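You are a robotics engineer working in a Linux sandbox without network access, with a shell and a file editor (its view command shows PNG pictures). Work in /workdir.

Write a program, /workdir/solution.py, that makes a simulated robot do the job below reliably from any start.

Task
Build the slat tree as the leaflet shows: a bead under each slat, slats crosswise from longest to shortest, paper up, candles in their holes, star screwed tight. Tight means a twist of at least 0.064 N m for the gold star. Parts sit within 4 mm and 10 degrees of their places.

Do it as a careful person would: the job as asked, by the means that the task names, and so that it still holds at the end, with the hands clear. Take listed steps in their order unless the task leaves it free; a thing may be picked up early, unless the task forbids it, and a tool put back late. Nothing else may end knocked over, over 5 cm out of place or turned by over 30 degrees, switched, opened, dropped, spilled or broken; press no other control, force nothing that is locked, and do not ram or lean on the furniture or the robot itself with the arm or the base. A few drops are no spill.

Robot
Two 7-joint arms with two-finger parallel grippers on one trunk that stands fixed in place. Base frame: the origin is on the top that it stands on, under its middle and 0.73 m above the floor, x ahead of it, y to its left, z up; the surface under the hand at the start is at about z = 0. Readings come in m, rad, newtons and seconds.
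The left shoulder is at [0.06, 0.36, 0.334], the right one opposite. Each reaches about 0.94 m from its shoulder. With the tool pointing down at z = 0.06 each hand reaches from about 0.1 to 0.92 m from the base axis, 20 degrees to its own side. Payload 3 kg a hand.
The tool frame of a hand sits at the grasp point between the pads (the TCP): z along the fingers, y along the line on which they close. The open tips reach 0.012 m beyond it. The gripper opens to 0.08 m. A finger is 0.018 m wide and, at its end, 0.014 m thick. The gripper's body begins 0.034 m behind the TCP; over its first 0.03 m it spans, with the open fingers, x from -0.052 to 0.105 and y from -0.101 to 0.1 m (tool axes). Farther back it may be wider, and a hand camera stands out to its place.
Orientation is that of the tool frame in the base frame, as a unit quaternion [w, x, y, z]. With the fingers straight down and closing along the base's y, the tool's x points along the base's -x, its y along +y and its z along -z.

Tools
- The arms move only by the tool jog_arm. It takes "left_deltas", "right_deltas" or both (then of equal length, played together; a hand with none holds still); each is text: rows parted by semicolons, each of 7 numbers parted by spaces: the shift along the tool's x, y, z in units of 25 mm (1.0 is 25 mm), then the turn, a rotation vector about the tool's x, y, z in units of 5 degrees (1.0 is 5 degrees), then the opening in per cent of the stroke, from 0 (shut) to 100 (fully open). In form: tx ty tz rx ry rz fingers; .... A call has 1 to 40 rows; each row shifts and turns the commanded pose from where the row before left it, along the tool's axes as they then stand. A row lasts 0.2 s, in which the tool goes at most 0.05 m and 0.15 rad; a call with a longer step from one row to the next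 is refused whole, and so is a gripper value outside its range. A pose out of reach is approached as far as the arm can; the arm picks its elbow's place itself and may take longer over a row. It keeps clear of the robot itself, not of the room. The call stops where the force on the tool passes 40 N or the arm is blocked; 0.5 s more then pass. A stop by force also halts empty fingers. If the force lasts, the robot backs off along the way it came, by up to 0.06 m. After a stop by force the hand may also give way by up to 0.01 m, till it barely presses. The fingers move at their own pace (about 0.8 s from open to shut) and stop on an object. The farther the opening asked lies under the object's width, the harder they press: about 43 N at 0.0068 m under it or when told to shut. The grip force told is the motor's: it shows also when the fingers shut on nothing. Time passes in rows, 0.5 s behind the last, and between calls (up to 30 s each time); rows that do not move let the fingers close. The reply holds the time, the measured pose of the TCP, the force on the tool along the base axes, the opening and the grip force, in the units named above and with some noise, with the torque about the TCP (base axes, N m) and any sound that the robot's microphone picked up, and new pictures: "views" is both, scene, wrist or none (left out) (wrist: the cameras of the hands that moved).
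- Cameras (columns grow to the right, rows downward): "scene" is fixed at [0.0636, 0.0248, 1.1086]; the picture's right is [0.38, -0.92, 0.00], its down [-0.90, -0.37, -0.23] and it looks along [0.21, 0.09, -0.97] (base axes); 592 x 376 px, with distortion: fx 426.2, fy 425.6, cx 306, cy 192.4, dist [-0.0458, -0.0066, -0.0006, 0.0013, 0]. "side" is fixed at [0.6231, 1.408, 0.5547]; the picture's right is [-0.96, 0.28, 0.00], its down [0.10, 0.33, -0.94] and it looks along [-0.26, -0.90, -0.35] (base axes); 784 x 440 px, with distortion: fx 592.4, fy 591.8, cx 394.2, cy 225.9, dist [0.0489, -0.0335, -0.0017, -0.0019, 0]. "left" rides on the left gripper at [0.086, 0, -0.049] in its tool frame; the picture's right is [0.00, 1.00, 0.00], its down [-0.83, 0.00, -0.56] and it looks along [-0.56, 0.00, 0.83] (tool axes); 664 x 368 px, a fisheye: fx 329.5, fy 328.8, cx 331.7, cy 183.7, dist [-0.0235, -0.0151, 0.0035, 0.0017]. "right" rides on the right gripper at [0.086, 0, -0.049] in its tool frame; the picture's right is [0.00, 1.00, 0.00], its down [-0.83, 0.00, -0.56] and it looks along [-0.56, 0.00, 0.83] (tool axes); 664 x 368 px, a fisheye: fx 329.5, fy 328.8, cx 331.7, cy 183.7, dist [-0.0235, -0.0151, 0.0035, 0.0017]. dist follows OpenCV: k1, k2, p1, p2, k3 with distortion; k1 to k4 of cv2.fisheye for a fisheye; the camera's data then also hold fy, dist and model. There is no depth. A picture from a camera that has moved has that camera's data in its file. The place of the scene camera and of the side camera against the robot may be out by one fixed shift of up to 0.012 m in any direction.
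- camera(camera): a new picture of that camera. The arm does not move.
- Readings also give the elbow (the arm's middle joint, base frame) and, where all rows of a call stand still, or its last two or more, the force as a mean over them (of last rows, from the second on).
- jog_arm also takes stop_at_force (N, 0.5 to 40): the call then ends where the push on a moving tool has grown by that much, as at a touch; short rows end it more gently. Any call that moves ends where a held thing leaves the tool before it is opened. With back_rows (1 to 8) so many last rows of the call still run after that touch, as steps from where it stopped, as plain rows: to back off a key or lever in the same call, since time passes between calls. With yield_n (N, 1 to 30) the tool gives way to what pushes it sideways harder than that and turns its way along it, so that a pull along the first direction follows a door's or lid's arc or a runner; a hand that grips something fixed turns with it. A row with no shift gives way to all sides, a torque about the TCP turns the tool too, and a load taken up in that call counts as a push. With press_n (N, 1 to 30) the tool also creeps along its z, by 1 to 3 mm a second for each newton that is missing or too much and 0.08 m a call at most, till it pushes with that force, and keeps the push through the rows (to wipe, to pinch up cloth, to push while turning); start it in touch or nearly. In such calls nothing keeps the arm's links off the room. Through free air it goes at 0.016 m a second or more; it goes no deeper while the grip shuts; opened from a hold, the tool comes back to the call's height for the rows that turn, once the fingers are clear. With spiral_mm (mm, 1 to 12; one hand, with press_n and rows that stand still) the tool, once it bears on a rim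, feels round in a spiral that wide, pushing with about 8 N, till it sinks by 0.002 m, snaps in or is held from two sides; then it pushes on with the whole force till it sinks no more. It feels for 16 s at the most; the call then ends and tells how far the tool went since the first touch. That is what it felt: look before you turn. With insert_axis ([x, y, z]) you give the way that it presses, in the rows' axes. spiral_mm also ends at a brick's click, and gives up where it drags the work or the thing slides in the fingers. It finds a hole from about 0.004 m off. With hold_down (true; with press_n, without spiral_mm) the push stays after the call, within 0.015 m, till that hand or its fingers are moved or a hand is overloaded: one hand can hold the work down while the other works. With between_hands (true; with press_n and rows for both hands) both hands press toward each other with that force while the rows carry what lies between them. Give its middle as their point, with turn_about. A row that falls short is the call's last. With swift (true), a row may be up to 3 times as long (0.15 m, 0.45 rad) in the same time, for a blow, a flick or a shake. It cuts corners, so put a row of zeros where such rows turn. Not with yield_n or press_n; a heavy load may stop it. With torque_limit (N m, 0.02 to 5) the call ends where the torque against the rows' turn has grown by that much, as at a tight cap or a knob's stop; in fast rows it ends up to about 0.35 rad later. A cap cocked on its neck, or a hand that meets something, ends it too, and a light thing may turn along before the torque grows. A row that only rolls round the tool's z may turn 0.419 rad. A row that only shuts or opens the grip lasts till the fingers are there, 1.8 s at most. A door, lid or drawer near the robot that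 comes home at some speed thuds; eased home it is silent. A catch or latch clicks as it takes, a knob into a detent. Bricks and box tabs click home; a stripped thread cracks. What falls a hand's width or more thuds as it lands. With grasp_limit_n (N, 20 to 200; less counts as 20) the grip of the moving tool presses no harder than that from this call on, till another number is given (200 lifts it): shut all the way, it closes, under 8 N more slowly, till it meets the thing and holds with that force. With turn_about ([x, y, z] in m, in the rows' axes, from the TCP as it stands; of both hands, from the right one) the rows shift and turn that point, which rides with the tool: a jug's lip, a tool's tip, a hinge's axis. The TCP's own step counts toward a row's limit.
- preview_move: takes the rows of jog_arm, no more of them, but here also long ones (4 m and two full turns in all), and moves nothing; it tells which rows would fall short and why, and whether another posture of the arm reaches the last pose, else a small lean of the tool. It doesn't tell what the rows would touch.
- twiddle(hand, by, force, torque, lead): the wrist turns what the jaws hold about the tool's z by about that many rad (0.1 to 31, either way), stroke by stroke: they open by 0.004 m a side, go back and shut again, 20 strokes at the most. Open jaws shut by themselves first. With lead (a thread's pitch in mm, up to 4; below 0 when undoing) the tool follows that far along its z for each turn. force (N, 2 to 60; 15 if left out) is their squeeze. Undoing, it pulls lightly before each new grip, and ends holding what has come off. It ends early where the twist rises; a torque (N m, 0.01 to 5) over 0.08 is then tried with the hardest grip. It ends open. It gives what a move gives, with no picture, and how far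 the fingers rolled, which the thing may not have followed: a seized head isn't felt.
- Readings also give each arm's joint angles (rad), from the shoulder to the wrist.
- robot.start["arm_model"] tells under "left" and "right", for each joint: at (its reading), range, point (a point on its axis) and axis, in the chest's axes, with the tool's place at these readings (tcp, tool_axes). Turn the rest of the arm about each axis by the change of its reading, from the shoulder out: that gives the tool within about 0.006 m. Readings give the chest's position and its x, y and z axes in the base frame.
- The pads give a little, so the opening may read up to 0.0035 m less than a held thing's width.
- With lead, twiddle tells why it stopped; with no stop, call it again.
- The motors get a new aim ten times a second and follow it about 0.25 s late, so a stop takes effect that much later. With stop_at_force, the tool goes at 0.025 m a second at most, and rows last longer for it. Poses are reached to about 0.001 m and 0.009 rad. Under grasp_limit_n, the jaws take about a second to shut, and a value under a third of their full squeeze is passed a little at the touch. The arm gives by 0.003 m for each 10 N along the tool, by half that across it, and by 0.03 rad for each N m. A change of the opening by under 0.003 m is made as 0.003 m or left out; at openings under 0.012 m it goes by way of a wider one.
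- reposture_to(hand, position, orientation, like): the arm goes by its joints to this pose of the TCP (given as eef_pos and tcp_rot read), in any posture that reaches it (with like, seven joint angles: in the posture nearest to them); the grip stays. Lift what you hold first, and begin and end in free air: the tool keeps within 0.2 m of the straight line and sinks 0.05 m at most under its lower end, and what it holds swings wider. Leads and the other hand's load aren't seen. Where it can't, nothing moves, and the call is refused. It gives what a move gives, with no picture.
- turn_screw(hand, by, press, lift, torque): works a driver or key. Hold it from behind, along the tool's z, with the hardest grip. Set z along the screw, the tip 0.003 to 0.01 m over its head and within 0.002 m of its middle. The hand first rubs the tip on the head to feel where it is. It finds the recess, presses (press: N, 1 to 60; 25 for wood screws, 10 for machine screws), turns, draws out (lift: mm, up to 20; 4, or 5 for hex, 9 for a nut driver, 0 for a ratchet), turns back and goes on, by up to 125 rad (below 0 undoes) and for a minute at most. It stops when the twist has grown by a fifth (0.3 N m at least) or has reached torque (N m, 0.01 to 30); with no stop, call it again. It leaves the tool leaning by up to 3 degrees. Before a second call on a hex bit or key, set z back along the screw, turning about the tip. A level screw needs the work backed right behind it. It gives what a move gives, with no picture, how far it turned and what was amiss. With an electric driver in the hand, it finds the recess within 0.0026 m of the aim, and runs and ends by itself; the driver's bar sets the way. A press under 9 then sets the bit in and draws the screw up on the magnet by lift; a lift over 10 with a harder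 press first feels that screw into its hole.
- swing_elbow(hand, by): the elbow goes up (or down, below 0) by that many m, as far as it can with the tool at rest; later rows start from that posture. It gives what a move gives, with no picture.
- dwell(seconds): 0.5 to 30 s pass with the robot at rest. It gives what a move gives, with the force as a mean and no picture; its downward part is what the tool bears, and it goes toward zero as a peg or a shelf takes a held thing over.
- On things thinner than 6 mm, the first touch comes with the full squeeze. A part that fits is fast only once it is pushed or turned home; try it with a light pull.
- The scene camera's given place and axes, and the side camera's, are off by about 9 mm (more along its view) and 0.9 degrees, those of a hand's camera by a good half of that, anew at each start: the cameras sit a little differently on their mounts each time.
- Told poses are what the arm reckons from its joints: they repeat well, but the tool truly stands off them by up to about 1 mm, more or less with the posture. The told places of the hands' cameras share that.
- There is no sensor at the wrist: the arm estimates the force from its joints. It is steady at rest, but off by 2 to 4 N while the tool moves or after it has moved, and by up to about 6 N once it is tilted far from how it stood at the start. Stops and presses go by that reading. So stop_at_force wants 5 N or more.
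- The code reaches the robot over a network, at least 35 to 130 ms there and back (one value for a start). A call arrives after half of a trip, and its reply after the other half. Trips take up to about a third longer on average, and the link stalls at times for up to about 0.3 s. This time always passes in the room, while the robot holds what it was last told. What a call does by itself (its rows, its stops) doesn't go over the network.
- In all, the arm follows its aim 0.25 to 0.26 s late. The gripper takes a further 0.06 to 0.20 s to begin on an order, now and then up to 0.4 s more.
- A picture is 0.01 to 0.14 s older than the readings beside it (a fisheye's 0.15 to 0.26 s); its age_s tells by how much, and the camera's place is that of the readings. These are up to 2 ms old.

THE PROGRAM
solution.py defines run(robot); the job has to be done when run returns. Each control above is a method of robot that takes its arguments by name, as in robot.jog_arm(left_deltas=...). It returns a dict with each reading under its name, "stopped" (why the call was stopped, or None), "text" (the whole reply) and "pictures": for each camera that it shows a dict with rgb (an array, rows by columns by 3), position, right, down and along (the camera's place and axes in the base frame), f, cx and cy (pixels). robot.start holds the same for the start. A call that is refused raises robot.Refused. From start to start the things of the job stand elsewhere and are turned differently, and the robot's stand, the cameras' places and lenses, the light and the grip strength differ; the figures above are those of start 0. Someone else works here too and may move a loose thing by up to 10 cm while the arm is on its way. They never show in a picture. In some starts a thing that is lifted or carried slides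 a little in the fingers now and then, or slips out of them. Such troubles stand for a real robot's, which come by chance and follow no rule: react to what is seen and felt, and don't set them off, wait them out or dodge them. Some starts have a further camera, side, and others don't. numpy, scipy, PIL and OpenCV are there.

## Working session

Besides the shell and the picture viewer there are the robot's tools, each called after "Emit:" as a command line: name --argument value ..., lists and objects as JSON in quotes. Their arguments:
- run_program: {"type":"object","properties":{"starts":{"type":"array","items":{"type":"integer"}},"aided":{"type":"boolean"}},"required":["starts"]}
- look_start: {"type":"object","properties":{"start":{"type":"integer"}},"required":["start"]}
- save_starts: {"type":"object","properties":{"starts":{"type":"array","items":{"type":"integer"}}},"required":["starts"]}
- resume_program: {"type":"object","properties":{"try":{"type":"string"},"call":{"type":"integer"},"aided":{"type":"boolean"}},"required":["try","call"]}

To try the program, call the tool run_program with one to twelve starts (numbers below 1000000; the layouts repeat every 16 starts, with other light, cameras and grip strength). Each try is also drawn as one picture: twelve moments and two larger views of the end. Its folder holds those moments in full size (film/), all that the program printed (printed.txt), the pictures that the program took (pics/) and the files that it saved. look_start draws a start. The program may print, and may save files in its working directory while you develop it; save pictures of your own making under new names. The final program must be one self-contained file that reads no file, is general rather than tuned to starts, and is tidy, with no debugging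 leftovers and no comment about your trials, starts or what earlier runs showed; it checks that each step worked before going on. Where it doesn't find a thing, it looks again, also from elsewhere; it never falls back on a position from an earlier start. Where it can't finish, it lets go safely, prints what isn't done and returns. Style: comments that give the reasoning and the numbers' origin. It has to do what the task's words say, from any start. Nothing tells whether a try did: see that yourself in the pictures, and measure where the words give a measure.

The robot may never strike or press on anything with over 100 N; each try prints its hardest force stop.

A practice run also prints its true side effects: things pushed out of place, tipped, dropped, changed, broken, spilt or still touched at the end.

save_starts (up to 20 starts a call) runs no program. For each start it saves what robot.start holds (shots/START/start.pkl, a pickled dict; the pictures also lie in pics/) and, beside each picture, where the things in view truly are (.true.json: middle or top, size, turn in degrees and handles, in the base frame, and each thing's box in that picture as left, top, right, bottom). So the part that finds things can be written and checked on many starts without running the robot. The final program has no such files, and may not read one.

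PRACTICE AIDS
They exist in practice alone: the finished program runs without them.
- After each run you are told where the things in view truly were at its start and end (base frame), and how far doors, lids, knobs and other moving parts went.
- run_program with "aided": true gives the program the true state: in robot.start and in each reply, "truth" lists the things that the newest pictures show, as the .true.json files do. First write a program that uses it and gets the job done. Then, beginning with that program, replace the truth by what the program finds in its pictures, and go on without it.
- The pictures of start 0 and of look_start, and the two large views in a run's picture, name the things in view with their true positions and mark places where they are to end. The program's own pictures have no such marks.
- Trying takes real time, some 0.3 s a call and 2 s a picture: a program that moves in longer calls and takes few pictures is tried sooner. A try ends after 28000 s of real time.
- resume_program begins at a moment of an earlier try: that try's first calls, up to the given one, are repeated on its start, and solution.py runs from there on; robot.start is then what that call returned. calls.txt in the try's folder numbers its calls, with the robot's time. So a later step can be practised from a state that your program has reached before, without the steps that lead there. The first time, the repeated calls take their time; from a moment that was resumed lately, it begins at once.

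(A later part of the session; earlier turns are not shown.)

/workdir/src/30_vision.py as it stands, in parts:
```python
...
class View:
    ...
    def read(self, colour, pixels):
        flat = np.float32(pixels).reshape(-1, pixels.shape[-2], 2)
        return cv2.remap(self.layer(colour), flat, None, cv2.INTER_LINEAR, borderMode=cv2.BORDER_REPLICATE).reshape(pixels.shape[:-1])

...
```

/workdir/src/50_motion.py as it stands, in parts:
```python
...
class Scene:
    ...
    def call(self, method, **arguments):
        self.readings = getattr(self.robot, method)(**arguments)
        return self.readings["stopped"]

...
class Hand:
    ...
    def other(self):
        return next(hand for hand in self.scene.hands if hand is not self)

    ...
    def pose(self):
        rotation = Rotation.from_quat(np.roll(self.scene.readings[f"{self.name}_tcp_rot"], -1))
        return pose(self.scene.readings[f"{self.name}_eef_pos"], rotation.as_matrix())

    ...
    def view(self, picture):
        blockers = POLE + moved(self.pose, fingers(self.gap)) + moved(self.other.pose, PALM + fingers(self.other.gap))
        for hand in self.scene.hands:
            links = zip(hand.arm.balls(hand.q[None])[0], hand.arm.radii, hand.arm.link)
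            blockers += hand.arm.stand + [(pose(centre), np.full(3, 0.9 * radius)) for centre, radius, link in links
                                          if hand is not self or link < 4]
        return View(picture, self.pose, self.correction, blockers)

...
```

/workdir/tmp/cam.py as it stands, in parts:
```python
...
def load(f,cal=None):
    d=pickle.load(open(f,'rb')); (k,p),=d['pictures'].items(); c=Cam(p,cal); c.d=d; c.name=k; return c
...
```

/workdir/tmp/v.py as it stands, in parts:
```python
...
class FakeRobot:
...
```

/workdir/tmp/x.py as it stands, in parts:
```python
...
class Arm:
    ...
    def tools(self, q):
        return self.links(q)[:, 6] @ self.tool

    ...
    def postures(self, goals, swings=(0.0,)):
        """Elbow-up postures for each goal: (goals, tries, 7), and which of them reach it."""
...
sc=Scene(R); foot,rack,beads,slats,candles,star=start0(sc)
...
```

```bash
cd /workdir && cat src/30_vision.py src/40_arm.py
```

```text
# ---------------------------------------------------------------------------------------------
# Pictures, and fitting the things' outlines to the edges in them
# ---------------------------------------------------------------------------------------------

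# Each colour as weights on log R, G and B, scaled to read about 1 on that material and 0 on the
# board; ratios don't change with shade or exposure. The last number is the least it reads inside an edge.
COLOURS = {"green": ((-1.8, 1.8, 0), 0.3), "red": ((1.25, -1.25, 0), 0.3), "gold": ((0.3, 0.95, -1.25), 0.35),
           "wood": ((3.5, 0, -3.5), -0.3), "white": ((0, -1.6, 3.2), -np.inf), "light": ((2, 0, 0), -np.inf)}
BOARD_TINT = np.array([0.09, 0, -0.16])  # the board's log R, G and B less log G; cameras differ by 0.05


class View:
    """One picture of a hand camera. `mount` is its told pose; `blockers` is what of the robot may hide things."""

    def __init__(self, picture, tool, correction, blockers):
        axes = np.array([picture["right"], picture["down"], picture["along"]]).T
        self.mount = pose(picture["position"], Rotation.from_matrix(axes).as_matrix())
        self.tool, self.correction, self.blockers = tool, correction, blockers
        self.focal, self.centre = np.array([picture["f"], picture["fy"]]), np.array([picture["cx"], picture["cy"]])
        self.lens = np.r_[picture["dist"][::-1], 1]
        self.size = np.array(picture["rgb"].shape[1::-1])
        logs = np.log(cv2.GaussianBlur(picture["rgb"].astype(np.float32), (0, 0), 0.6) + 8)  # the 8 tames dark noise
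        self.logs = logs - (BOARD_TINT + np.median(logs[::4, ::4, 1])).astype(np.float32)
        self.layers = {}

    @property
    def pose(self):
        return self.mount @ self.correction

    def relative_to(self, T):
        """The same picture with T as the world's frame, for fitting what a hand holds."""
        view = copy.copy(self)
        view.mount, view.blockers = inv(T) @ self.mount, moved(inv(T), self.blockers)
        return view

    def layer(self, colour):
        if colour not in self.layers:
            self.layers[colour] = self.logs @ np.float32(COLOURS[colour][0])
        return self.layers[colour]

    def read(self, colour, pixels):
        flat = np.float32(pixels).reshape(-1, pixels.shape[-2], 2)
        return cv2.remap(self.layer(colour), flat, None, cv2.INTER_LINEAR, borderMode=cv2.BORDER_REPLICATE).reshape(pixels.shape[:-1])

    def project(self, points):
        T = self.pose
        local = (points - T[:3, 3]) @ T[:3, :3]
        out = norm(local[..., :2], axis=-1, keepdims=True) + 1e-12
        theta = np.minimum(np.arctan2(out, local[..., 2:]), 1.4)
        return self.centre + self.focal * local[..., :2] / out * theta * np.polyval(self.lens, theta ** 2)

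    def onto(self, pixels, height):
        """Where the pixels' rays meet the level plane at this height; far away if they don't."""
        flat = (pixels - self.centre) / self.focal
        theta = out = norm(flat, axis=-1, keepdims=True) + 1e-12
        for _ in range(5):
            theta = out / np.polyval(self.lens, theta ** 2)
        T = self.pose
        rays = np.concatenate([flat / out * np.sin(theta), np.cos(theta)], axis=-1) @ T[:3, :3].T
        return T[:3, 3] + rays * (T[2, 3] - height) / np.maximum(-rays[..., 2:], 1e-3)

    def shows(self, pixels):
        """Inside the picture and inside the fisheye's circle, which ends at about one focal length."""
        inside = ((pixels > 2) & (pixels < self.size - 3)).all(-1)
        return inside & (norm((pixels - self.centre) / self.focal, axis=-1) < 0.97)


Marks = collections.namedtuple("Marks", "points pixels normals slopes colours total")


def marks(thing, view, others):
    """Points on the thing's outlines that should show as edges, with their normals (away from the colour)."""
    eye = view.pose[:3, 3]
    parts, cones = [], []
    for outline in thing.outlines:
        loop = carry(thing.pose, outline.points)
        if outline.kind == "solid":
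            local = (loop - eye) @ pointing(eye, loop.mean(0) - eye)[:3, :3]
            loop = loop[cv2.convexHull(np.float32(local[:, :2] / np.abs(local[:, 2:]))[:, None], returnPoints=False)[:, 0]]
        elif outline.kind == "face" or outline.colour != "wood":
            across = np.cross(loop[1] - loop[0], loop[2] - loop[1])
            side = thing.pose[:3, :3] @ outline.facing if outline.kind == "hole" else unit(across)
            if side @ unit(eye - loop.mean(0)) < 0.2:
                continue
        sides = np.roll(loop, -1, axis=0) - loop
        outward = unit(np.cross(loop - eye, sides))
        outward *= -np.sign(outward @ (loop.mean(0) - eye))[:, None]
        # One mark for every 4 px, but no more than 12 on a side, so that a slat's short ends count too.
        spans = norm(np.cross(unit(loop + sides / 2 - eye), sides), axis=1) * view.focal[0] / norm(loop - eye, axis=1)
        counts = np.clip(spans // 4, spans > 0.5, 12).astype(int)
        index = np.repeat(np.arange(len(loop)), counts)
        shares = (np.arange(len(index)) - (np.cumsum(counts) - counts)[index] + 0.5) / counts[index]
        parts.append((loop[index] + shares[:, None] * sides[index], sides[index],
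                      outward[index] * (-1 if outline.kind == "hole" else 1), np.full(len(index), outline.colour, "U5")))
        if outline.kind == "solid":
            cones.append((outline.colour, outward))
    points, sides, outward, colours = (np.concatenate(column) for column in zip(*parts))

    # An edge doesn't show where its own colour lies beside it, in front or behind.
    beside = points + outward * norm(points - eye, axis=1, keepdims=True) * 2 / view.focal[0] - eye
    keep = np.ones(len(points), bool)
    if isinstance(thing, Star):
        for _, planes in cones:
            keep &= (beside @ planes.T).max(axis=1) > 0
    total = keep.sum()
    pixels = view.project(points)
    keep &= view.shows(pixels)
    others = [other for other in others if other is not thing]
    alike = [box for other in others if other.colour == thing.colour != "white" for box in other.body()]
    keep[keep] = ~hidden(eye, eye + 3 * beside[keep], alike)
    nearer = points + 0.003 * unit(eye - points)
    keep[keep] = ~hidden(eye, nearer[keep], view.blockers + [box for other in others for box in other.body()])

    points, pixels = points[keep], pixels[keep]
    slopes = (view.project(points[:, None] + 1e-5 * np.eye(3)) - pixels[:, None]) / 1e-5
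    normals = unit(np.einsum("nij,ni->nj", slopes, sides[keep])[:, ::-1] * [1, -1])
    slopes = np.einsum("nij,nj->ni", slopes, normals)
    signs = np.sign((slopes * outward[keep]).sum(axis=1, keepdims=True))
    return Marks(points, pixels, normals * signs, slopes * signs, colours[keep], total)


def edges(found, view, reach):
    """For each mark, how many px along its normal its colour ends (nan if not within `reach`)."""
    offsets = np.full(len(found.points), np.nan)
    blur = max(0.8, reach / 5)
    steps = np.arange(-int(2 * reach + 6 * blur), int(2 * reach + 6 * blur) + 1) / 2
    for colour in set(found.colours):
        mine = found.colours == colour
        normals = found.normals[mine]
        lines = found.pixels[mine, None] + steps[:, None] * normals[:, None]
        profile = np.mean([view.read(colour, lines + along * normals[:, None, ::-1] * [1, -1]) for along in (-1, 0, 1)], axis=0)
        # The slope, scaled to the height of a step that the lens has blurred by about 1 px.
        drop = -ndimage.gaussian_filter1d(profile, 2 * blur, order=1, mode="nearest") * 5 * np.hypot(blur, 1.1)
        inner = np.roll(profile, int(2 * blur + 2), axis=1)
        peaks = (drop > np.roll(drop, 1, axis=1)) & (drop >= np.roll(drop, -1, axis=1)) & (np.abs(steps) <= reach)
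        peaks &= (drop > 0.22) & (inner > COLOURS[colour][1]) & view.shows(lines)
        best = np.argmax(peaks * np.minimum(drop, 1.2) * np.exp(-0.7 * (steps / reach) ** 2), axis=1)
        a, b, c = (drop[np.arange(len(best)), np.clip(best + i, 0, len(steps) - 1)] for i in (-1, 0, 1))
        offsets[mine] = np.where(peaks.any(axis=1), steps[best] + 0.25 * (a - c) / (a - 2 * b + c - 1e-9), np.nan)
    return offsets


def leeway(sideways, height, tilt, yaw):
    """How far a pose may be off along and about x, y and z (standard deviations, given in mm and degrees)."""
    return np.r_[np.broadcast_to(sideways, 2) / 1000, height / 1000, np.radians(np.r_[np.broadcast_to(tilt, 2), yaw])]


STANDING = leeway(20, 0.2, 0.1, 30)
LEANING = leeway(20, 6, 25, 30)
Match = collections.namedtuple("Match", "share seen")


def fit(groups, views, others=(), reach=10, cameras=None):
    """Moves each rigid group (things, leeway) onto its edges, by robust Gauss-Newton over a narrowing search.

    With `cameras` (a leeway) the views' corrections are fitted too. Each colour's edges may also lie
    up to about half a pixel in or out in each view, since shade and blur shift them.
    """
    corrections = list({id(view.correction): view.correction for view in views}.values()) if cameras is not None else []
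    sigmas = np.concatenate([*(spread for _, spread in groups), *[cameras] * len(corrections),
                             np.full(len(views) * len(COLOURS), 0.4)])
    state, first_bias = np.zeros(len(sigmas)), 6 * (len(groups) + len(corrections))
    for span in (reach, reach, max(reach / 2, 3), max(reach / 4, 3), 2.5, 2):
        rows, misses = [], []
        for (g, (things, _)), (v, view) in itertools.product(enumerate(groups), enumerate(views)):
            for thing in things:
                found = marks(thing, view, others)
                offsets = edges(found, view, span)
                good = np.isfinite(offsets)
                points, slopes, T = found.points[good], found.slopes[good], view.pose
                row = np.zeros((len(points), len(sigmas)))
                row[:, 6 * g:6 * g + 6] = np.c_[slopes, np.cross(points - things[0].place, slopes)]
                for c, correction in enumerate(corrections, len(groups)):
                    if correction is view.correction:
                        row[:, 6 * c:6 * c + 6] = -np.c_[slopes @ T[:3, :3], np.cross(points - T[:3, 3], slopes) @ T[:3, :3]]
                bias = first_bias + v * len(COLOURS) + np.array([list(COLOURS).index(c) for c in found.colours[good]], int)
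                row[np.arange(len(points)), bias] = 1
                rows.append(row)
                misses.append(offsets[good] - state[bias])
        J, miss, step = np.concatenate(rows) * sigmas, np.concatenate(misses), np.zeros(len(sigmas))
        for scale in (span, span / 2, span / 3, span / 3):
            weighted = J.T / (1 + ((miss - J @ step) / scale) ** 2) ** 2 / max(1, span / 5) ** 2
            step = np.linalg.solve(weighted @ J + np.eye(len(step)), weighted @ miss - state / sigmas)
        step *= sigmas
        state += step
        for g, (things, _) in enumerate(groups):
            pivot = pose(things[0].place)
            for thing in things:
                thing.pose = pivot @ twist(step[6 * g:6 * g + 6]) @ inv(pivot) @ thing.pose
        for c, correction in enumerate(corrections, len(groups)):
            correction[:] = correction @ twist(step[6 * c:6 * c + 6])


def match(things, views, others=()):
    """The share of the marks that have their edge within 1.2 px + 0.5 mm, and how many whole outlines' worth show."""
    hits = count = seen = 0
    for view, thing in itertools.product(views, things):
        found = marks(thing, view, others)
        hits += (np.abs(edges(found, view, 4)) < 1.2 + 0.0005 * norm(found.slopes, axis=1)).sum()
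        count += len(found.points)
        seen += len(found.points) / max(found.total, 1) / len(things)
    return Match(hits / (count + 2), seen)


def sweep(thing, view, shifts):
    """Moves the thing by whichever of the shifts puts the most contrast across its outlines."""
    found = marks(thing, view, ())
    pixels = view.project(found.points + shifts[:, None])
    contrast = np.zeros(pixels.shape[:2])
    for colour in set(found.colours):
        mine = found.colours == colour
        inside, outside = (view.read(colour, pixels[:, mine] + side * found.normals[mine]) for side in (-5, 5))
        contrast[:, mine] = np.clip(inside - outside, -1, 1)
    thing.pose = pose(shifts[np.argmax((contrast * view.shows(pixels)).sum(axis=1))]) @ thing.pose


Patch = collections.namedtuple("Patch", "pose length width")


def patches(view, colour, height, least=0.5):
    """The patches of a colour, each as the smallest rectangle around it on the level plane at `height`."""
    pixels = np.dstack(np.meshgrid(*map(np.arange, view.size)))
    mask = (view.layer(colour) > least) & view.shows(pixels)
    mask = cv2.morphologyEx(np.uint8(mask), cv2.MORPH_CLOSE, np.ones((3, 3), np.uint8))
    for contour in cv2.findContours(mask, cv2.RETR_LIST, cv2.CHAIN_APPROX_NONE)[0]:
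        if cv2.contourArea(contour, oriented=True) < -25:  # outer contours run clockwise
            centre, sizes, yaw = cv2.minAreaRect(np.float32(view.onto(contour[:, 0], height)[:, :2]))
            yield Patch(shift(*centre, height) @ turn("z", yaw + 90 * (sizes[1] > sizes[0])), max(sizes), min(sizes))


# ---------------------------------------------------------------------------------------------
# The arms' kinematics and shape
# ---------------------------------------------------------------------------------------------

# The hand in its tool frame, from the data sheet and from pictures taken with the other hand:
# body, the box on its -x side, the camera's stalk and the camera on its +x side.
PALM = (block((-0.021, 0.021), (-0.101, 0.101), (-0.06, -0.034))
        + block((-0.032, 0.032), (-0.104, 0.102), (-0.13, -0.06))
        + block((-0.052, -0.02), (-0.017, 0.017), (-0.078, -0.041))
        + block((-0.04, 0.04), (-0.007, 0.007), (-0.007, 0.007), shift(0.06, 0, -0.072) @ turn("y", -24))
        + block((-0.016, 0.016), (-0.017, 0.017), (-0.028, 0.002), shift(0.086, 0, -0.049) @ turn("y", -34)))


def fingers(gap):
    solid = []
    for side in (-1, 1):
        solid += block((-0.009, 0.009), sorted((side * gap / 2, side * (gap / 2 + 0.014))), (-0.008, TIP))
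        solid += block((-0.011, 0.011), sorted((side * (gap / 2 + 0.004), side * (gap / 2 + 0.026))), (-0.034, -0.008))
    return solid


class Arm:
    """Joint axes from the robot's own model, with balls around the links."""

    def __init__(self, name, start):
        model = start["arm_model"][name]
        chest = pose(start["chest position"], np.array(start["chest axes"]).T)
        self.name = name
        self.zero = np.array(model["at"])
        self.low, self.high = np.array(model["range"]).T
        self.points = carry(chest, model["point"])
        self.axes = unit(np.array(model["axis"]) @ chest[:3, :3].T)
        self.tool = chest @ pose(model["tcp"], Rotation.from_matrix(np.array(model["tool_axes"]).T).as_matrix())
        self.shoulder = self.points[1]
        self.sense = np.sign(self.axes[0, 2])  # the left arm counts its rolling joints the other way

        # Link sizes as the scene camera shows them. The forearm passes the wrist on one side.
        p, a, z = self.points, self.axes, self.tool[:3, 2]
        upper, fore = unit(p[2] - p[1]), a[4] * np.sign(a[4] @ (p[4] - p[3]))
        balls = [(0, p[1] - d * UP, 0.058) for d in (0.1, 0.16)]
        balls += [(0, p[1] + d * a[1], 0.062) for d in (-0.07, 0, 0.07)]
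        balls += [(0, p[1] - 0.075 * UP - 0.045 * self.sense * a[1], 0.058)]
        balls += [(1, p[1] + d * upper, 0.06) for d in (0.1, 0.17, 0.24, 0.3)]
        balls += [(3, p[3] + d * a[3], 0.06) for d in (-0.055, 0, 0.055)]
        balls += [(3, p[4] - d * fore, 0.06) for d in (0.33, 0.27, 0.21)]
        balls += [(4, p[4] - d * fore + 0.08 * self.sense * a[5], 0.04) for d in (0.15, 0.11, 0.06)]
        balls += [(4, p[4] + 0.07 * self.sense * a[5], 0.058), (5, p[4], 0.055)]
        balls += [(5, p[6] - d * z, 0.055) for d in (0.147, 0.087)] + [(6, p[6] - 0.032 * z, 0.05)]
        self.link, self.centres, self.radii = (np.array(column) for column in zip(*balls))
        at = pose(self.shoulder * [1, 1, 0])
        # Felt with a slat's end: from 40 mm up the column is wider than it looks.
        self.stand = (drum(0.072, (0, 0.04), at) + drum(0.089, (0.038, 0.2), at @ shift(0.011), boxes=8)
                      + block((-0.15, 0.0), (-0.095, 0.095), (0, 0.02), at)
                      + block((-0.15, 0.0), (-0.07, 0.07), (0, 0.13), at))

    def links(self, q):
        """How each link has moved from where the model gives it: (postures, 7, 4, 4)."""
        steps = np.tile(np.eye(4), (len(q), 7, 1, 1))
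        turns = ((q - self.zero)[:, :, None] * self.axes).reshape(-1, 3)
        steps[..., :3, :3] = Rotation.from_rotvec(turns).as_matrix().reshape(-1, 7, 3, 3)
        steps[..., :3, 3] = self.points - np.einsum("njab,jb->nja", steps[..., :3, :3], self.points)
        for j in range(1, 7):
            steps[:, j] = steps[:, j - 1] @ steps[:, j]
        return steps

    def tools(self, q):
        return self.links(q)[:, 6] @ self.tool

    def balls(self, q):
        links = self.links(q)[:, self.link]
        return np.einsum("nbij,bj->nbi", links[..., :3, :3], self.centres) + links[..., :3, 3]

    def strain(self, q):
        """A cost of postures, and its slope: near a joint's end, or with the elbow swung out."""
        over = np.maximum(0.35 - (self.high - q), 0) - np.maximum(0.35 - (q - self.low), 0)
        swing = np.array([0, 0, 0.25, 0, 0.1, 0, 0])
        return (8 * over ** 2 + swing * q ** 2).sum(-1), 16 * over + 2 * swing * q

    def solve(self, q, goals, rounds=40, ease=0.0):
        """Damped least squares from the postures q. With `ease` the elbow also seeks less strain."""
        q = q.copy()
        for i in range(rounds + 1):
            links = self.links(q)
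            tools = links[:, 6] @ self.tool
            miss = np.c_[goals[:, :3, 3] - tools[:, :3, 3],
                         0.3 * rotvec(goals[:, :3, :3] @ tools[:, :3, :3].transpose(0, 2, 1))]
            if i == rounds:
                return q, norm(miss, axis=1) < 0.001
            axes = np.einsum("njab,jb->nja", links[..., :3, :3], self.axes)
            points = np.einsum("njab,jb->nja", links[..., :3, :3], self.points) + links[..., :3, 3]
            J = np.concatenate([np.cross(axes, tools[:, None, :3, 3] - points), 0.3 * axes], axis=2)
            wish = -np.clip(ease * self.strain(q)[1], -0.15, 0.15) * (i < rounds - 6)
            rest = miss - np.einsum("nja,nj->na", J, wish)
            step = wish + (J @ np.linalg.solve(J.transpose(0, 2, 1) @ J + 1e-4 * np.eye(6), rest[..., None]))[..., 0]
            step /= np.maximum(1, np.abs(step).max(axis=1, keepdims=True) / 0.4)
            q = np.clip(q + step, self.low + 0.02, self.high - 0.02)

    def postures(self, goals, swings=(0.0,)):
        """Elbow-up postures for each goal: (goals, tries, 7), and which of them reach it."""
        wrists = goals[:, :3, 3] - 0.2 * goals[:, :3, 2] - self.shoulder
        bearing = np.arctan2(wrists[:, 1], wrists[:, 0])
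        yaw = np.arctan2(-goals[:, 0, 1], goals[:, 1, 1])
        roll = wrap(self.sense * (bearing - yaw) - (self.low[6] + self.high[6]) / 2, 2 * np.pi)
        seeds = np.tile([0, 0, 0, 2.3, 0, 0.85, 0], (len(goals), len(swings), 1)).astype(float)
        seeds[..., 0] = self.sense * bearing[:, None] - swings
        seeds[..., 2] = swings
        seeds[..., 6] = (roll + (self.low[6] + self.high[6]) / 2)[:, None]
        seeds = np.clip(seeds, self.low + 0.1, self.high - 0.1).reshape(-1, 7)
        q, reached = self.solve(seeds, np.repeat(goals, len(swings), axis=0), ease=0.15)
        return q.reshape(len(goals), -1, 7), reached.reshape(len(goals), -1)
```

```bash
cd /workdir && cat src/50_motion.py
```

```text
# ---------------------------------------------------------------------------------------------
# Moving a hand clear of everything known
# ---------------------------------------------------------------------------------------------

class Trouble(Exception):
    """A step didn't work. The job looks at things anew and tries it again."""


# The scene camera's pole stands between the arms, with a bracket that reaches forward.
POLE = drum(0.05, (0, 0.06)) + block((-0.03, 0.03), (-0.03, 0.03), (0, 1.1)) + block((0, 0.065), (-0.035, 0.035), (0.05, 0.2))
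Reach = collections.namedtuple("Reach", "cost index tool high posture")


class Scene:
    """What is known of the things, and the robot's latest readings."""

    def __init__(self, robot):
        self.robot, self.readings = robot, robot.start
        self.things, self.leaflet = [], None
        self.hands = [Hand(name, self) for name in ("left", "right")]

    def call(self, method, **arguments):
        self.readings = getattr(self.robot, method)(**arguments)
        return self.readings["stopped"]

    def ground(self):
        return moved(self.leaflet.pose, Leaflet.ground)

    def obstacles(self, skip=()):
        skip = [*skip, *(hand.load for hand in self.hands)]
        solid = POLE + self.leaflet.body() + moved(self.leaflet.pose, Leaflet.room)
        return solid + [box for thing in self.things if thing not in skip for box in thing.body()]


class Hand:
    def __init__(self, name, scene):
        self.name, self.scene = name, scene
        self.arm = Arm(name, scene.robot.start)
        self.opening = 0.08
        self.load, self.grip = None, None  # the thing held, and its pose in the tool frame
        self.correction = np.eye(4)  # from its camera's told pose to the true one
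        self.side = np.sign(self.arm.shoulder[1])
        # Where it waits while the other hand works: high up, and on the open side also swung out.
        rest = shift(-0.24, 0.74, 0.42) @ downward(128) if name == "left" else shift(0.4, -0.33, 0.4) @ downward()
        self.rest = self.arm.postures(rest[None])[0][0, 0]

    @property
    def other(self):
        return next(hand for hand in self.scene.hands if hand is not self)

    @property
    def q(self):
        return np.array(self.scene.readings[f"{self.name}_joint angles"])

    @property
    def gap(self):
        return self.scene.readings[f"{self.name}_finger_gap"]

    @property
    def pose(self):
        rotation = Rotation.from_quat(np.roll(self.scene.readings[f"{self.name}_tcp_rot"], -1))
        return pose(self.scene.readings[f"{self.name}_eef_pos"], rotation.as_matrix())

    def front(self):
        """The fingers as they stand, with what they hold."""
        return fingers(self.gap) + (moved(self.grip, self.load.solid) if self.load else [])

    def view(self, picture):
        blockers = POLE + moved(self.pose, fingers(self.gap)) + moved(self.other.pose, PALM + fingers(self.other.gap))
        for hand in self.scene.hands:
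            links = zip(hand.arm.balls(hand.q[None])[0], hand.arm.radii, hand.arm.link)
            blockers += hand.arm.stand + [(pose(centre), np.full(3, 0.9 * radius)) for centre, radius, link in links
                                          if hand is not self or link < 4]
        return View(picture, self.pose, self.correction, blockers)

    def look(self):
        """A picture may be 0.26 s old, so the hand rests first."""
        self.scene.call("dwell", seconds=0.5)
        self.scene.call("camera", camera=self.name)
        return self.view(self.scene.readings["pictures"][self.name])

    # ----- clearances -----

    def hand_gaps(self, tools, front, solid):
        """The palm keeps 3 mm more than the fingers, as small turns move its ends farther."""
        return np.minimum(solid_gaps(tools, PALM, solid + self.scene.ground() + self.arm.stand) - 0.003,
                          solid_gaps(tools, front, solid + self.arm.stand))

    def arm_gaps(self, q, front, solid, partner):
        """Room of the links, and of the hand from both arms. Links keep 10 mm more, for the elbow's play."""
        arm, other = self.arm, self.other.arm
        balls, tools, outer = arm.balls(q), arm.tools(q), arm.link >= 4
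        solid = solid + self.scene.ground() + other.stand + moved(other.tools(partner[None])[0], PALM)
        gaps = [ball_gaps(balls[:, arm.link > 0], arm.radii[arm.link > 0], solid) - 0.01,
                ball_gaps(balls[:, outer], arm.radii[outer], arm.stand) - 0.01]
        others = np.broadcast_to(other.balls(partner[None]), balls.shape)
        for own, centres, radii in ((outer, balls[:, arm.link < 2], arm.radii[arm.link < 2]), (arm.link > 0, others, other.radii)):
            between = norm(balls[:, own, None] - centres[:, None], axis=-1) - arm.radii[own, None] - radii
            local = np.einsum("nbi,nij->nbj", centres - tools[:, None, :3, 3], tools[:, :3, :3])
            gaps += [between.min(axis=(1, 2)) - 0.01, ball_gaps(local, radii, PALM + front) - 0.01]
        return np.min(gaps, axis=0)

    def reaches(self, tools, costs, front, rise, solid, partner=None):
        """Ways to stand at one of `tools` and move straight by `rise` from there, roughly best first."""
        partner = self.other.rest if partner is None else partner
        shares = (0, 0.15, 0.35, 0.65, 1)
        lines = np.repeat(tools[None], len(shares), axis=0)
        lines[..., :3, 3] += np.reshape(shares, (-1, 1, 1)) * rise
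        left = np.nonzero(solid_gaps(tools, front, self.scene.ground(), far=0.002) > 0.0005)[0]
        left = left[np.argsort(np.array(costs)[left], kind="stable")]
        swings = (0.0, 0.7, -0.7, 1.4, -1.4)
        for first in range(0, len(left), 48):
            batch = left[first:first + 48]
            room = self.hand_gaps(lines[:, batch].reshape(-1, 4, 4), front, solid).reshape(len(shares), -1).min(0)
            batch, room = batch[room > 0.001], room[room > 0.001]
            if not len(batch):
                continue
            q, good = self.arm.postures(tools[batch], swings)
            q, index, room = q[good], np.repeat(batch, len(swings))[good.ravel()], np.repeat(room, len(swings))[good.ravel()]
            if not len(q):
                continue
            cost = np.array(costs)[index] + 0.012 / (room + 0.002) + self.arm.strain(q)[0]
            room = self.arm_gaps(q, front, solid, partner)
            for line in lines[2::2]:
                q, good = self.arm.solve(q, line[index], rounds=8)
                room = np.minimum(room, np.where(good, self.arm_gaps(q, front, solid, partner), -1))
            cost += 0.03 / (np.abs(room) + 0.01) + self.arm.strain(q)[0] + 0.15 * np.abs(q - self.q).max(axis=1)
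            for i in np.argsort(cost):
                if room[i] > 0:
                    yield Reach(cost[i], index[i], tools[index[i]], lines[-1, index[i]], q[i])

    # ----- long moves, by the joints -----

    def path_gaps(self, q):
        front, solid, tools = self.front(), self.scene.obstacles(), self.arm.tools(q)
        solid = solid + moved(self.other.pose, PALM + self.other.front())
        return np.min([self.hand_gaps(tools, front, solid), self.arm_gaps(q, front, solid, self.other.q),
                       solid_gaps(tools, front, self.scene.ground())], axis=0)

    def route(self, goal, margin, banned):
        """The quickest chain of joint-space lines, by way of raised postures, that keeps the margin."""
        ends = np.array([self.q, goal])
        tools = self.arm.tools(ends)
        seeds, vias = [], []
        for q, tool in zip(ends, tools):
            outward = unit((tool[:3, 3] - self.arm.shoulder) * [1, 1, 0])
            for height, out in itertools.product((0.0, 0.2, 0.31, 0.38), (0, 0.1, -0.1)):
                seeds.append(q)
                vias.append(pose(out * outward + UP * max(height - tool[2, 3], 0.02)) @ tool)
        vias, good = self.arm.solve(np.array(seeds), np.array(vias), rounds=15)
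        between = np.linspace(*ends, 7)
        middle = np.tile(self.rest, (21, 1))  # high up, on bearings between the ends', with their rolls or one between
        middle[:, [0, 6]] = [(q[0] + q[2], roll) for q in between for roll in (q[6], *ends[:, 6])]
        nodes = np.concatenate([ends, vias[good], np.clip(middle, self.arm.low + 0.1, self.arm.high - 0.1)])
        room = self.path_gaps(nodes)

        def needed(points):  # less near the two ends, which may well lie close to things
            away = norm(points[:, None] - tools[:, :3, 3], axis=-1)
            return np.minimum(margin, (room[:2] - 0.004 + 3 * margin * away).min(axis=1))

        def free(a, b):
            q = np.linspace(a, b, 4 + int(np.abs(b - a).max() / 0.04))
            points = self.arm.tools(q)[:, :3, 3]
            straight = np.linspace(points[0], points[-1], len(q))
            return (norm(points - straight, axis=1).max() < 0.16 and points[:, 2].min() > straight[:, 2].min() - 0.03
                    and (self.path_gaps(q) >= needed(points)).all())

        nodes = nodes[room >= needed(self.arm.tools(nodes)[:, :3, 3])]
        times = 0.8 + 1.4 * np.abs(nodes[:, None] - nodes).max(axis=-1)  # seconds that reposture_to takes
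        for refused in banned:
            times[0, np.abs(nodes - refused).max(axis=1) < 0.05] = np.inf
        checked = set()
        while True:
            before = csgraph.dijkstra(times, indices=1, return_predecessors=True, directed=False)[1]
            if before[0] < 0:
                return None
            chain = [0]
            while chain[-1] != 1:
                chain.append(before[chain[-1]])
            for a, b in zip(chain, chain[1:]):
                if (a, b) not in checked and not free(nodes[a], nodes[b]):
                    times[a, b] = times[b, a] = np.inf
                    break
                checked.add((a, b))
            else:
                return nodes[chain[1:]]

    def travel(self, goal):
        banned = []
        for _ in range(6):
            if np.abs(goal - self.q).max() < 0.003:
                return
            routes = (self.route(goal, margin, banned) for margin in (0.035, 0.02, 0.008))
            chain = next((chain for chain in routes if chain is not None), None)
            if chain is None:
                break
            try:
                for q in chain:
                    tool = self.arm.tools(q[None])[0]
                    stopped = self.scene.call("reposture_to", hand=self.name, position=tool[:3, 3].tolist(), like=q.tolist(),
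                                              orientation=np.roll(Rotation.from_matrix(tool[:3, :3]).as_quat(), 1).tolist())
                    self.follow()
                    if stopped:
                        raise Trouble(f"the {self.name} arm was stopped on its way: {stopped}")
                return
            except self.scene.robot.Refused:
                banned.append(q)
        raise Trouble(f"no free way for the {self.name} arm")

    def park(self):
        if np.abs(self.q - self.rest).max() > 0.15:
            self.travel(self.rest)

    # ----- short moves, in straight lines -----

    def rows(self, goals, step, still):
        rows, at = [], self.pose
        for goal in goals:
            distance, degrees = apart(at, goal)
            start, count = at, int(max(distance / step, degrees / 8)) + 1
            for share in np.arange(1, count + 1) / count:
                local = inv(at) @ blend(start, goal, share)
                rows.append([*local[:3, 3] / 0.025, *np.degrees(rotvec(local)) / 5])
                at = at @ local
        rows += [[0] * 6] * still
        return "; ".join(" ".join(f"{value:.5f}" for value in [*row, self.opening / 0.0008]) for row in rows)

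    def move(self, *goals, step=0.015, still=0, **options):
        """Straight through the goals; tells why it stopped short, if it did."""
        stopped = self.scene.call("jog_arm", **{f"{self.name}_deltas": self.rows(goals, step, still)}, views="none", **options)
        self.follow()
        return stopped

    def set_fingers(self, opening):
        self.opening = opening
        self.move(still=1)

    def follow(self):
        """What the hand holds goes with it, unless the fingers have shut on nothing."""
        if self.load:
            self.load.pose = self.pose @ self.grip
            if self.gap < 0.004:
                lost, self.load = self.load, None
                raise Trouble(f"the {lost.name} slipped out of the fingers")

    def take(self, thing, width):
        """Shuts the fingers; the pads give by up to 3.5 mm. They also centre the thing between them."""
        self.set_fingers(0.0)
        if not width - 0.004 < self.gap < width + 0.002:
            return False
        self.load, self.grip = thing, inv(self.pose) @ thing.pose
        return True

    def lift(self, high):
        """Toward `high`, as far as what the hand holds stays clear of the arm's column."""
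        line = np.array([blend(self.pose, high, share) for share in np.linspace(0.2, 1, 9)])
        clear = np.minimum.accumulate(solid_gaps(line, self.front(), self.arm.stand) > 0.008)
        self.move(line[max(clear.sum() - 1, 0)])

    def release(self, opening):
        self.load = None
        self.set_fingers(opening)
```

```bash
cd /workdir && cat tmp/t0.py tmp/t1.py tmp/v.py tmp/v1.py
```

```text
import pickle,time
np.set_printoptions(precision=4,suppress=True,linewidth=200)
def log(*a): print(*a,file=open('log.txt','a'))
def start0(sc):
    sc.leaflet=Leaflet(shift(.533,.227,BOARD))
    foot=Foot(shift(.3598,.2297,BOARD)); rack=Rack(shift(.404,-.035,BOARD)@turn('z',90))
    beads=[Bead(shift(x,y,z)@turn('y',-t)) for x,y,z,t in [(.389,.136,.0165,0),(.317,.059,.0165,0),(.48,.111,.0165,0),(.175,.149,.0128,29),(.173,.044,.0122,25),(.25,-.069,.0165,0)]]
    slats=[Slat(shift(x,y,z)@turn('z',a)@turn('x',-t),l) for l,(x,y,z,a,t) in zip(SLAT_LENGTHS,[(.374,.5,.015,-90,0),(.173,.491,.013,82,13),(.439,.49,.015,-90,0),(.322,.551,.015,-97,0),(.265,-.199,.015,127,0),(.53,.531,.015,132,0)])]
    candles=[Candle(shift(.404,.07-.042*i,.0095)) for i in range(6)]
    a=unit([-.35,-.93,-.11]); n=np.array([.05,-.13,.99]); n=unit(n-a*(a@n))
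    star=Star(pose(np.array([.5006,-.1549,.0177])-.034*a,np.c_[np.cross(n,a),n,a]))
    sc.things=[foot,rack,*beads,*slats,*candles,star]
    return foot,rack,beads,slats,candles,star
def plan(sc,thing,seats,rise,skip,hands=None):
    costs,G=zip(*thing.grasps()); G=np.array(G); best=None
    tools=thing.pose@G; y=tools[:,:3,1]; up=unit(UP-y*y[:,2:])
    for hand in hands or sc.hands:
        t=time.time()
        for n,pick in enumerate(hand.reaches(tools,costs,fingers(thing.opening),.06*up,sc.obstacles([thing]))):
            put=next(hand.reaches(seats@G[pick.index],np.zeros(len(seats)),fingers(thing.opening),rise*UP,sc.obstacles([thing,*skip])),None) if seats is not None else pick
            if put:
                log(thing.name,hand.name,'n',n,'pick %.2f (%.2f) put %.2f'%(pick.cost,costs[pick.index],put.cost),'yaw',round(heading(pick.tool@turn('z',180))),round(heading(put.tool@turn('z',180))),'lean %.0f'%angle(-pick.tool[:3,2],UP),pick.posture,'%.1fs'%(time.time()-t))
                if best is None or pick.cost+put.cost<best[0]: best=(pick.cost+put.cost,hand,pick,put)
                break
            if n>60: break
    return best[1:]
N=[0]
def snap(sc,cam,name,wait=True):
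    if wait: sc.call('dwell',seconds=0.5)
    r=sc.robot.camera(camera=cam); r['things']=[(t.name,t.pose) for t in sc.things]
    pickle.dump(r,open('%s.pkl'%name,'wb')); cv2.imwrite('%s.png'%name,r['pictures'][cam]['rgb'][:,:,::-1])
def st(h,what,goal=None):
    r=h.scene.readings
    log('  ',h.name[0],what,'t=%.1f'%r['clock'],'at',h.pose[:3,3]*1000,'' if goal is None else 'err %s %.2f'%(np.round((h.pose[:3,3]-goal[:3,3])*1000,1),apart(h.pose,goal)[1]),'F',r[h.name+'_force'],'T',r[h.name+'_wrist_torque'],'gap',h.gap,(r['stopped'] or '')[:70],r.get('heard',''))
def pick(sc,hand,thing,p,name):
    hand.other.park(); hand.set_fingers(thing.opening); hand.travel(p.posture); st(hand,'hover',p.high); snap(sc,hand.name,name+'_a')
    hand.move(p.tool,stop_at_force=10); st(hand,'down',p.tool)
    ok=hand.take(thing,thing.width); st(hand,'take %s'%ok)
    hand.lift(p.high); st(hand,'lift',p.high); snap(sc,hand.name,name+'_b')
def resumed(robot):
    if 'arm_model' not in robot.start:
        robot.start['arm_model']=pickle.load(open('/workdir/shots/0/start.pkl','rb'))['arm_model']
    sc=Scene(robot)
    for h in sc.hands: h.opening=0 if robot.start[h.name+'_gripper_force']>5 else h.gap
    return sc
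def built(sc,n):
    foot,rack,beads,slats,candles,star=w=start0(sc)
    foot.pose=shift(.3592,.2297,BOARD)
    for k in range(6):
        if 2*k<n: beads[k].pose=foot.pose@shift(0,0,.0435+.027*k)
        if 2*k+1<n: slats[k].pose=foot.pose@shift(0,0,.057+.027*k)@turn('z',90*(k+1))
    return w
def meeting(sc,A,star):
    B=A.other
    tools=np.array([shift(x,y,z)@downward(B.side*90+d,-e) for x in (.36,.43,.3) for y in (0,.1,-.1) for z in (.38,) for d in (0,25,-25) for e in (45,30,60)])
    costs=[abs(angle(-T[:3,2],UP)-45)/30+abs(T[1,3])*3 for T in tools]
    G=np.array([pinch((0,0,.039),yaw,0,.007) for yaw in (0,180)])
    best=None
    for n,a in enumerate(A.reaches(tools,costs,A.front(),np.zeros(3),sc.obstacles())):
        S=a.tool@A.grip
        b=next(B.reaches(S@G,[0,0],fingers(.024),.07*S[:3,2],sc.obstacles(),partner=a.posture),None)
        if b and (best is None or a.cost+b.cost<best[0]): best=(a.cost+b.cost,a,b)
        if n>40 and best: break
    log('meeting',best[0],best[1].tool[:3,3],best[1].posture,best[2].posture,best[2].index)
    return best[1],best[2],G[best[2].index]
def run(robot):
    sc=Scene(robot); sc.leaflet=Leaflet(shift(.483,.28,BOARD)); sc.things=[Foot(shift(.33,.2,BOARD))]
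    L,R=sc.hands
    for h in sc.hands:
        p=h.pose[:3,3]
        h.move(shift(.42,p[1],.42)@downward(),step=.04)
    for h in sc.hands:
        h.move(shift(.33,h.side*.3,.42)@downward(),step=.04)
    snap(sc,'left','L0'); snap(sc,'right','R0',0); snap(sc,'scene','S0',0)
    cam=shift(.086,0,-.049)@turn('y',-34)
    for h,c in ((L,(.3,.36,.01)),(R,(.3,-.04,.01))):
        h.other.park()
        for k,(yaw,lean,d) in enumerate([(0,30,.42),(80,10,.42),(160,20,.42),(-80,25,.42)]):
            y=h.side*yaw
            opts=[(abs(dy)/20+abs(dl)/10,downward(y+dy,lean+dl)) for dy in (0,20,-20,40,-40) for dl in (0,10,-10)]
            tools=[]
            for _,T in opts:
                C=T@cam; tools.append(pose(np.array(c)-d*C[:3,2]-C[:3,3])@T)
            r=next(h.reaches(np.array(tools),[o[0] for o in opts],fingers(.08),np.zeros(3),sc.obstacles()),None)
            if r is None: log('no',h.name,k); continue
            h.travel(r.posture); log(h.name,k,r.index,r.cost,r.posture); snap(sc,h.name,h.name[0].upper()+str(k+1))
import glob,pickle,json,time,sys
exec(''.join(open(f).read() for f in sorted(glob.glob('/workdir/src/*.py'))))
np.set_printoptions(precision=2,suppress=True,linewidth=200)
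class FakeRobot:
    class Refused(Exception): pass
    def __init__(s,layout=0): s.start=pickle.load(open('/workdir/shots/%d/start.pkl'%layout,'rb'))
def loadview(sc,f):
    d=pickle.load(open(f,'rb')); sc.readings=d; (k,p),=d['pictures'].items()
    h=sc.hands[k=='right']; v=h.view(p); v.rgb=p['rgb']; v.d=d; v.name=f.split('/')[-1][:-4]; v.hand=h; return v
def draw(view,things,others=(),z=2,crop=None):
    im=cv2.resize(view.rgb[:,:,::-1],None,fx=z,fy=z,interpolation=cv2.INTER_CUBIC); P=[]
    for t in things:
        m=marks(t,view,others); o=edges(m,view,4); ok=np.abs(o)<1.2+.0005*norm(m.slopes,axis=1); P+=list(m.pixels)
        for p,g in zip(m.pixels,ok): cv2.circle(im,tuple(((p+.5)*z*16-8).astype(int)),16,(255,255,0) if g else (255,0,255),-1,cv2.LINE_AA,4)
    if crop:
        c=(np.min(P,0)+np.max(P,0))/2*z if P else np.array([300,200])*z; im=cv2.getRectSubPix(im,crop,tuple(map(float,c)))
    cv2.putText(im,view.name,(5,15),0,.5,(0,255,255)); return im
def sheet(ims,cols,out='/workdir/tmp/a.png'):
    while len(ims)%cols: ims.append(0*ims[0])
    cv2.imwrite(out,np.vstack([np.hstack(ims[i:i+cols]) for i in range(0,len(ims),cols)]))
def truth(layout):
    seen={}
    for f in glob.glob(f'/workdir/shots/{layout}/pics/*.true.json'):
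        for t in json.load(open(f))['things']: seen[(t['name'],tuple(t.get('centre',t.get('top',[]))))]=t
    return list(seen.values())
exec(open('/workdir/tmp/v.py').read())
ims=[]
for s in (0,17,34,51,68,85,102,119):
    sc=Scene(FakeRobot(s%16)); V={n:loadview(sc,f'runs/026_start{s}/{n}.pkl') for n in 'L0 R0 L1 L2 L3 L4 R1 R2 R3 R4'.split()}
    t=time.time(); lf=Leaflet(shift(.5,.15,BOARD))
    sweep(lf,V['L0'],np.array([(x,y,0) for x in np.arange(-.1,.15,.008) for y in np.arange(-.3,.3,.008)]))
    a=lf.place.copy(); fit([([lf],STANDING)],[V['L0']]); b=lf.place.copy()
    fit([([lf],STANDING)],list(V.values()),reach=24,cameras=leeway(6,6,.5,.5))
    print(s,a*1000,b*1000,lf.place*1000,'%.2f'%heading(lf.pose),match([lf],V.values()),*[np.r_[h.correction[:3,3]*1000,np.degrees(rotvec(h.correction))] for h in sc.hands],'%.1f'%(time.time()-t))
    if s in(0,): ims+=[draw(V[n],[lf],z=1.5) for n in('L0','L2','R1','R2')]
sheet(ims,2)
```

```bash
cd /workdir && python - <<'E'
import re
s=open('src/50_motion.py').read()
s=s.replace('''        self.scene.call("camera", camera=self.name)
        return self.view(self.scene.readings["pictures"][self.name])''','''        return self.view(self.scene.robot.camera(camera=self.name)["pictures"][self.name])''')
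open('src/50_motion.py','w').write(s)
s=open('tmp/v.py').read()
s=s.replace('''    d=pickle.load(open(f,'rb')); sc.readings=d; (k,p),=d['pictures'].items()
    h=sc.hands[k=='right']; v=h.view(p)''','''    d=pickle.load(open(f,'rb')); (k,p),=d['pictures'].items(); h=sc.hands[k=='right']
    C=pose(p['position'],Rotation.from_matrix(np.array([p['right'],p['down'],p['along']]).T).as_matrix())
    T=C@inv(MOUNT); r={}
    for hh,TT,q in ((h,T,h.arm.postures(T[None])[0][0,0]),(h.other,h.other.arm.tools(h.other.rest[None])[0],h.other.rest)):
        r.update({hh.name+'_eef_pos':TT[:3,3],hh.name+'_tcp_rot':np.roll(Rotation.from_matrix(TT[:3,:3]).as_quat(),1),hh.name+'_finger_gap':gap,hh.name+'_joint angles':q})
    sc.readings=r; v=h.view(p)''').replace("def loadview(sc,f):","""_p=FakeRobot().start
MOUNT=inv(pose(_p['left_eef_pos'],Rotation.from_quat(np.roll(_p['left_tcp_rot'],-1)).as_matrix()))@pose(_p['pictures']['left']['position'],Rotation.from_matrix(np.array([_p['pictures']['left'][k] for k in('right','down','along')]).T).as_matrix())
def loadview(sc,f,gap=.08):""")
open('tmp/v.py','w').write(s)
E
python tmp/v1.py
```

```text
0 [544. 234.   9.] [538.38 227.48   8.99] [534.16 231.03   8.97] 0.23 Match(share=np.float64(0.5443349753694581), seen=np.float64(4.208333333333333)) [-0.24 -2.93  3.01  0.12  0.01  0.25] [ 0.24  7.4   3.51 -0.45  0.01  0.09] 0.2
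17 [536. 282.   9.] [535.43 278.69   8.98] [535.19 281.19   8.98] 0.34 Match(share=np.float64(0.5869017632241813), seen=np.float64(4.114583333333333)) [ 0.94 -1.62 -6.87  0.52  0.38 -0.53] [-0.05  3.34 -2.33  0.35 -0.29 -0.6 ] 0.2
34 [544. 186.   9.] [538.12 184.92   8.98] [536.05 181.     8.96] 0.31 Match(share=np.float64(0.5492610837438424), seen=np.float64(4.208333333333333)) [-2.61 -1.47 -5.03  0.1  -0.01 -0.28] [ 0.08  5.09 16.62 -0.06 -0.15  0.56] 0.2
51 [536. -22.   9.] [535.51 -19.24   9.01] [533.73 -22.23   8.97] -0.46 Match(share=np.float64(0.5935162094763092), seen=np.float64(4.156250000000001)) [-0.39 -2.38 -0.93  0.1  -0.21  0.23] [ 4.06 -1.47 -9.85 -0.23 -0.44  0.2 ] 0.2
68 [536. 234.   9.] [533.38 230.84   9.  ] [533.78 233.34   9.  ] -0.09 Match(share=np.float64(0.5336658354114713), seen=np.float64(4.15625)) [-4.91  5.06  4.54  0.65  0.33 -0.22] [-5.72  0.73  1.91 -0.07  0.57 -0.09] 0.2
85 [536. 186.   9.] [531.11 183.75   9.  ] [534.03 181.94   8.97] 0.14 Match(share=np.float64(0.5975609756097561), seen=np.float64(4.25)) [-5.74  0.18 -1.09 -0.08  0.32 -0.1 ] [ 4.2   1.95  4.27 -0.15 -0.4   0.18] 0.2
102 [480. 226.   9.] [476.91 223.07   8.96] [482.07 232.99   8.94] 0.15 Match(share=np.float64(0.4894117647058824), seen=np.float64(4.40625)) [-3.11  1.89 -9.05 -0.39  0.37  0.47] [-0.7   2.9  -2.41  0.16  0.3   0.54] 0.2
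119 [528. 282.   9.] [521.76 271.09   9.02] [533.98 276.5    9.04] -0.02 Match(share=np.float64(0.5960099750623441), seen=np.float64(4.15625)) [-3.24  3.42  2.59 -0.29  0.55 -0.06] [4.88 1.09 6.5  0.3  0.53 0.23] 0.2
```

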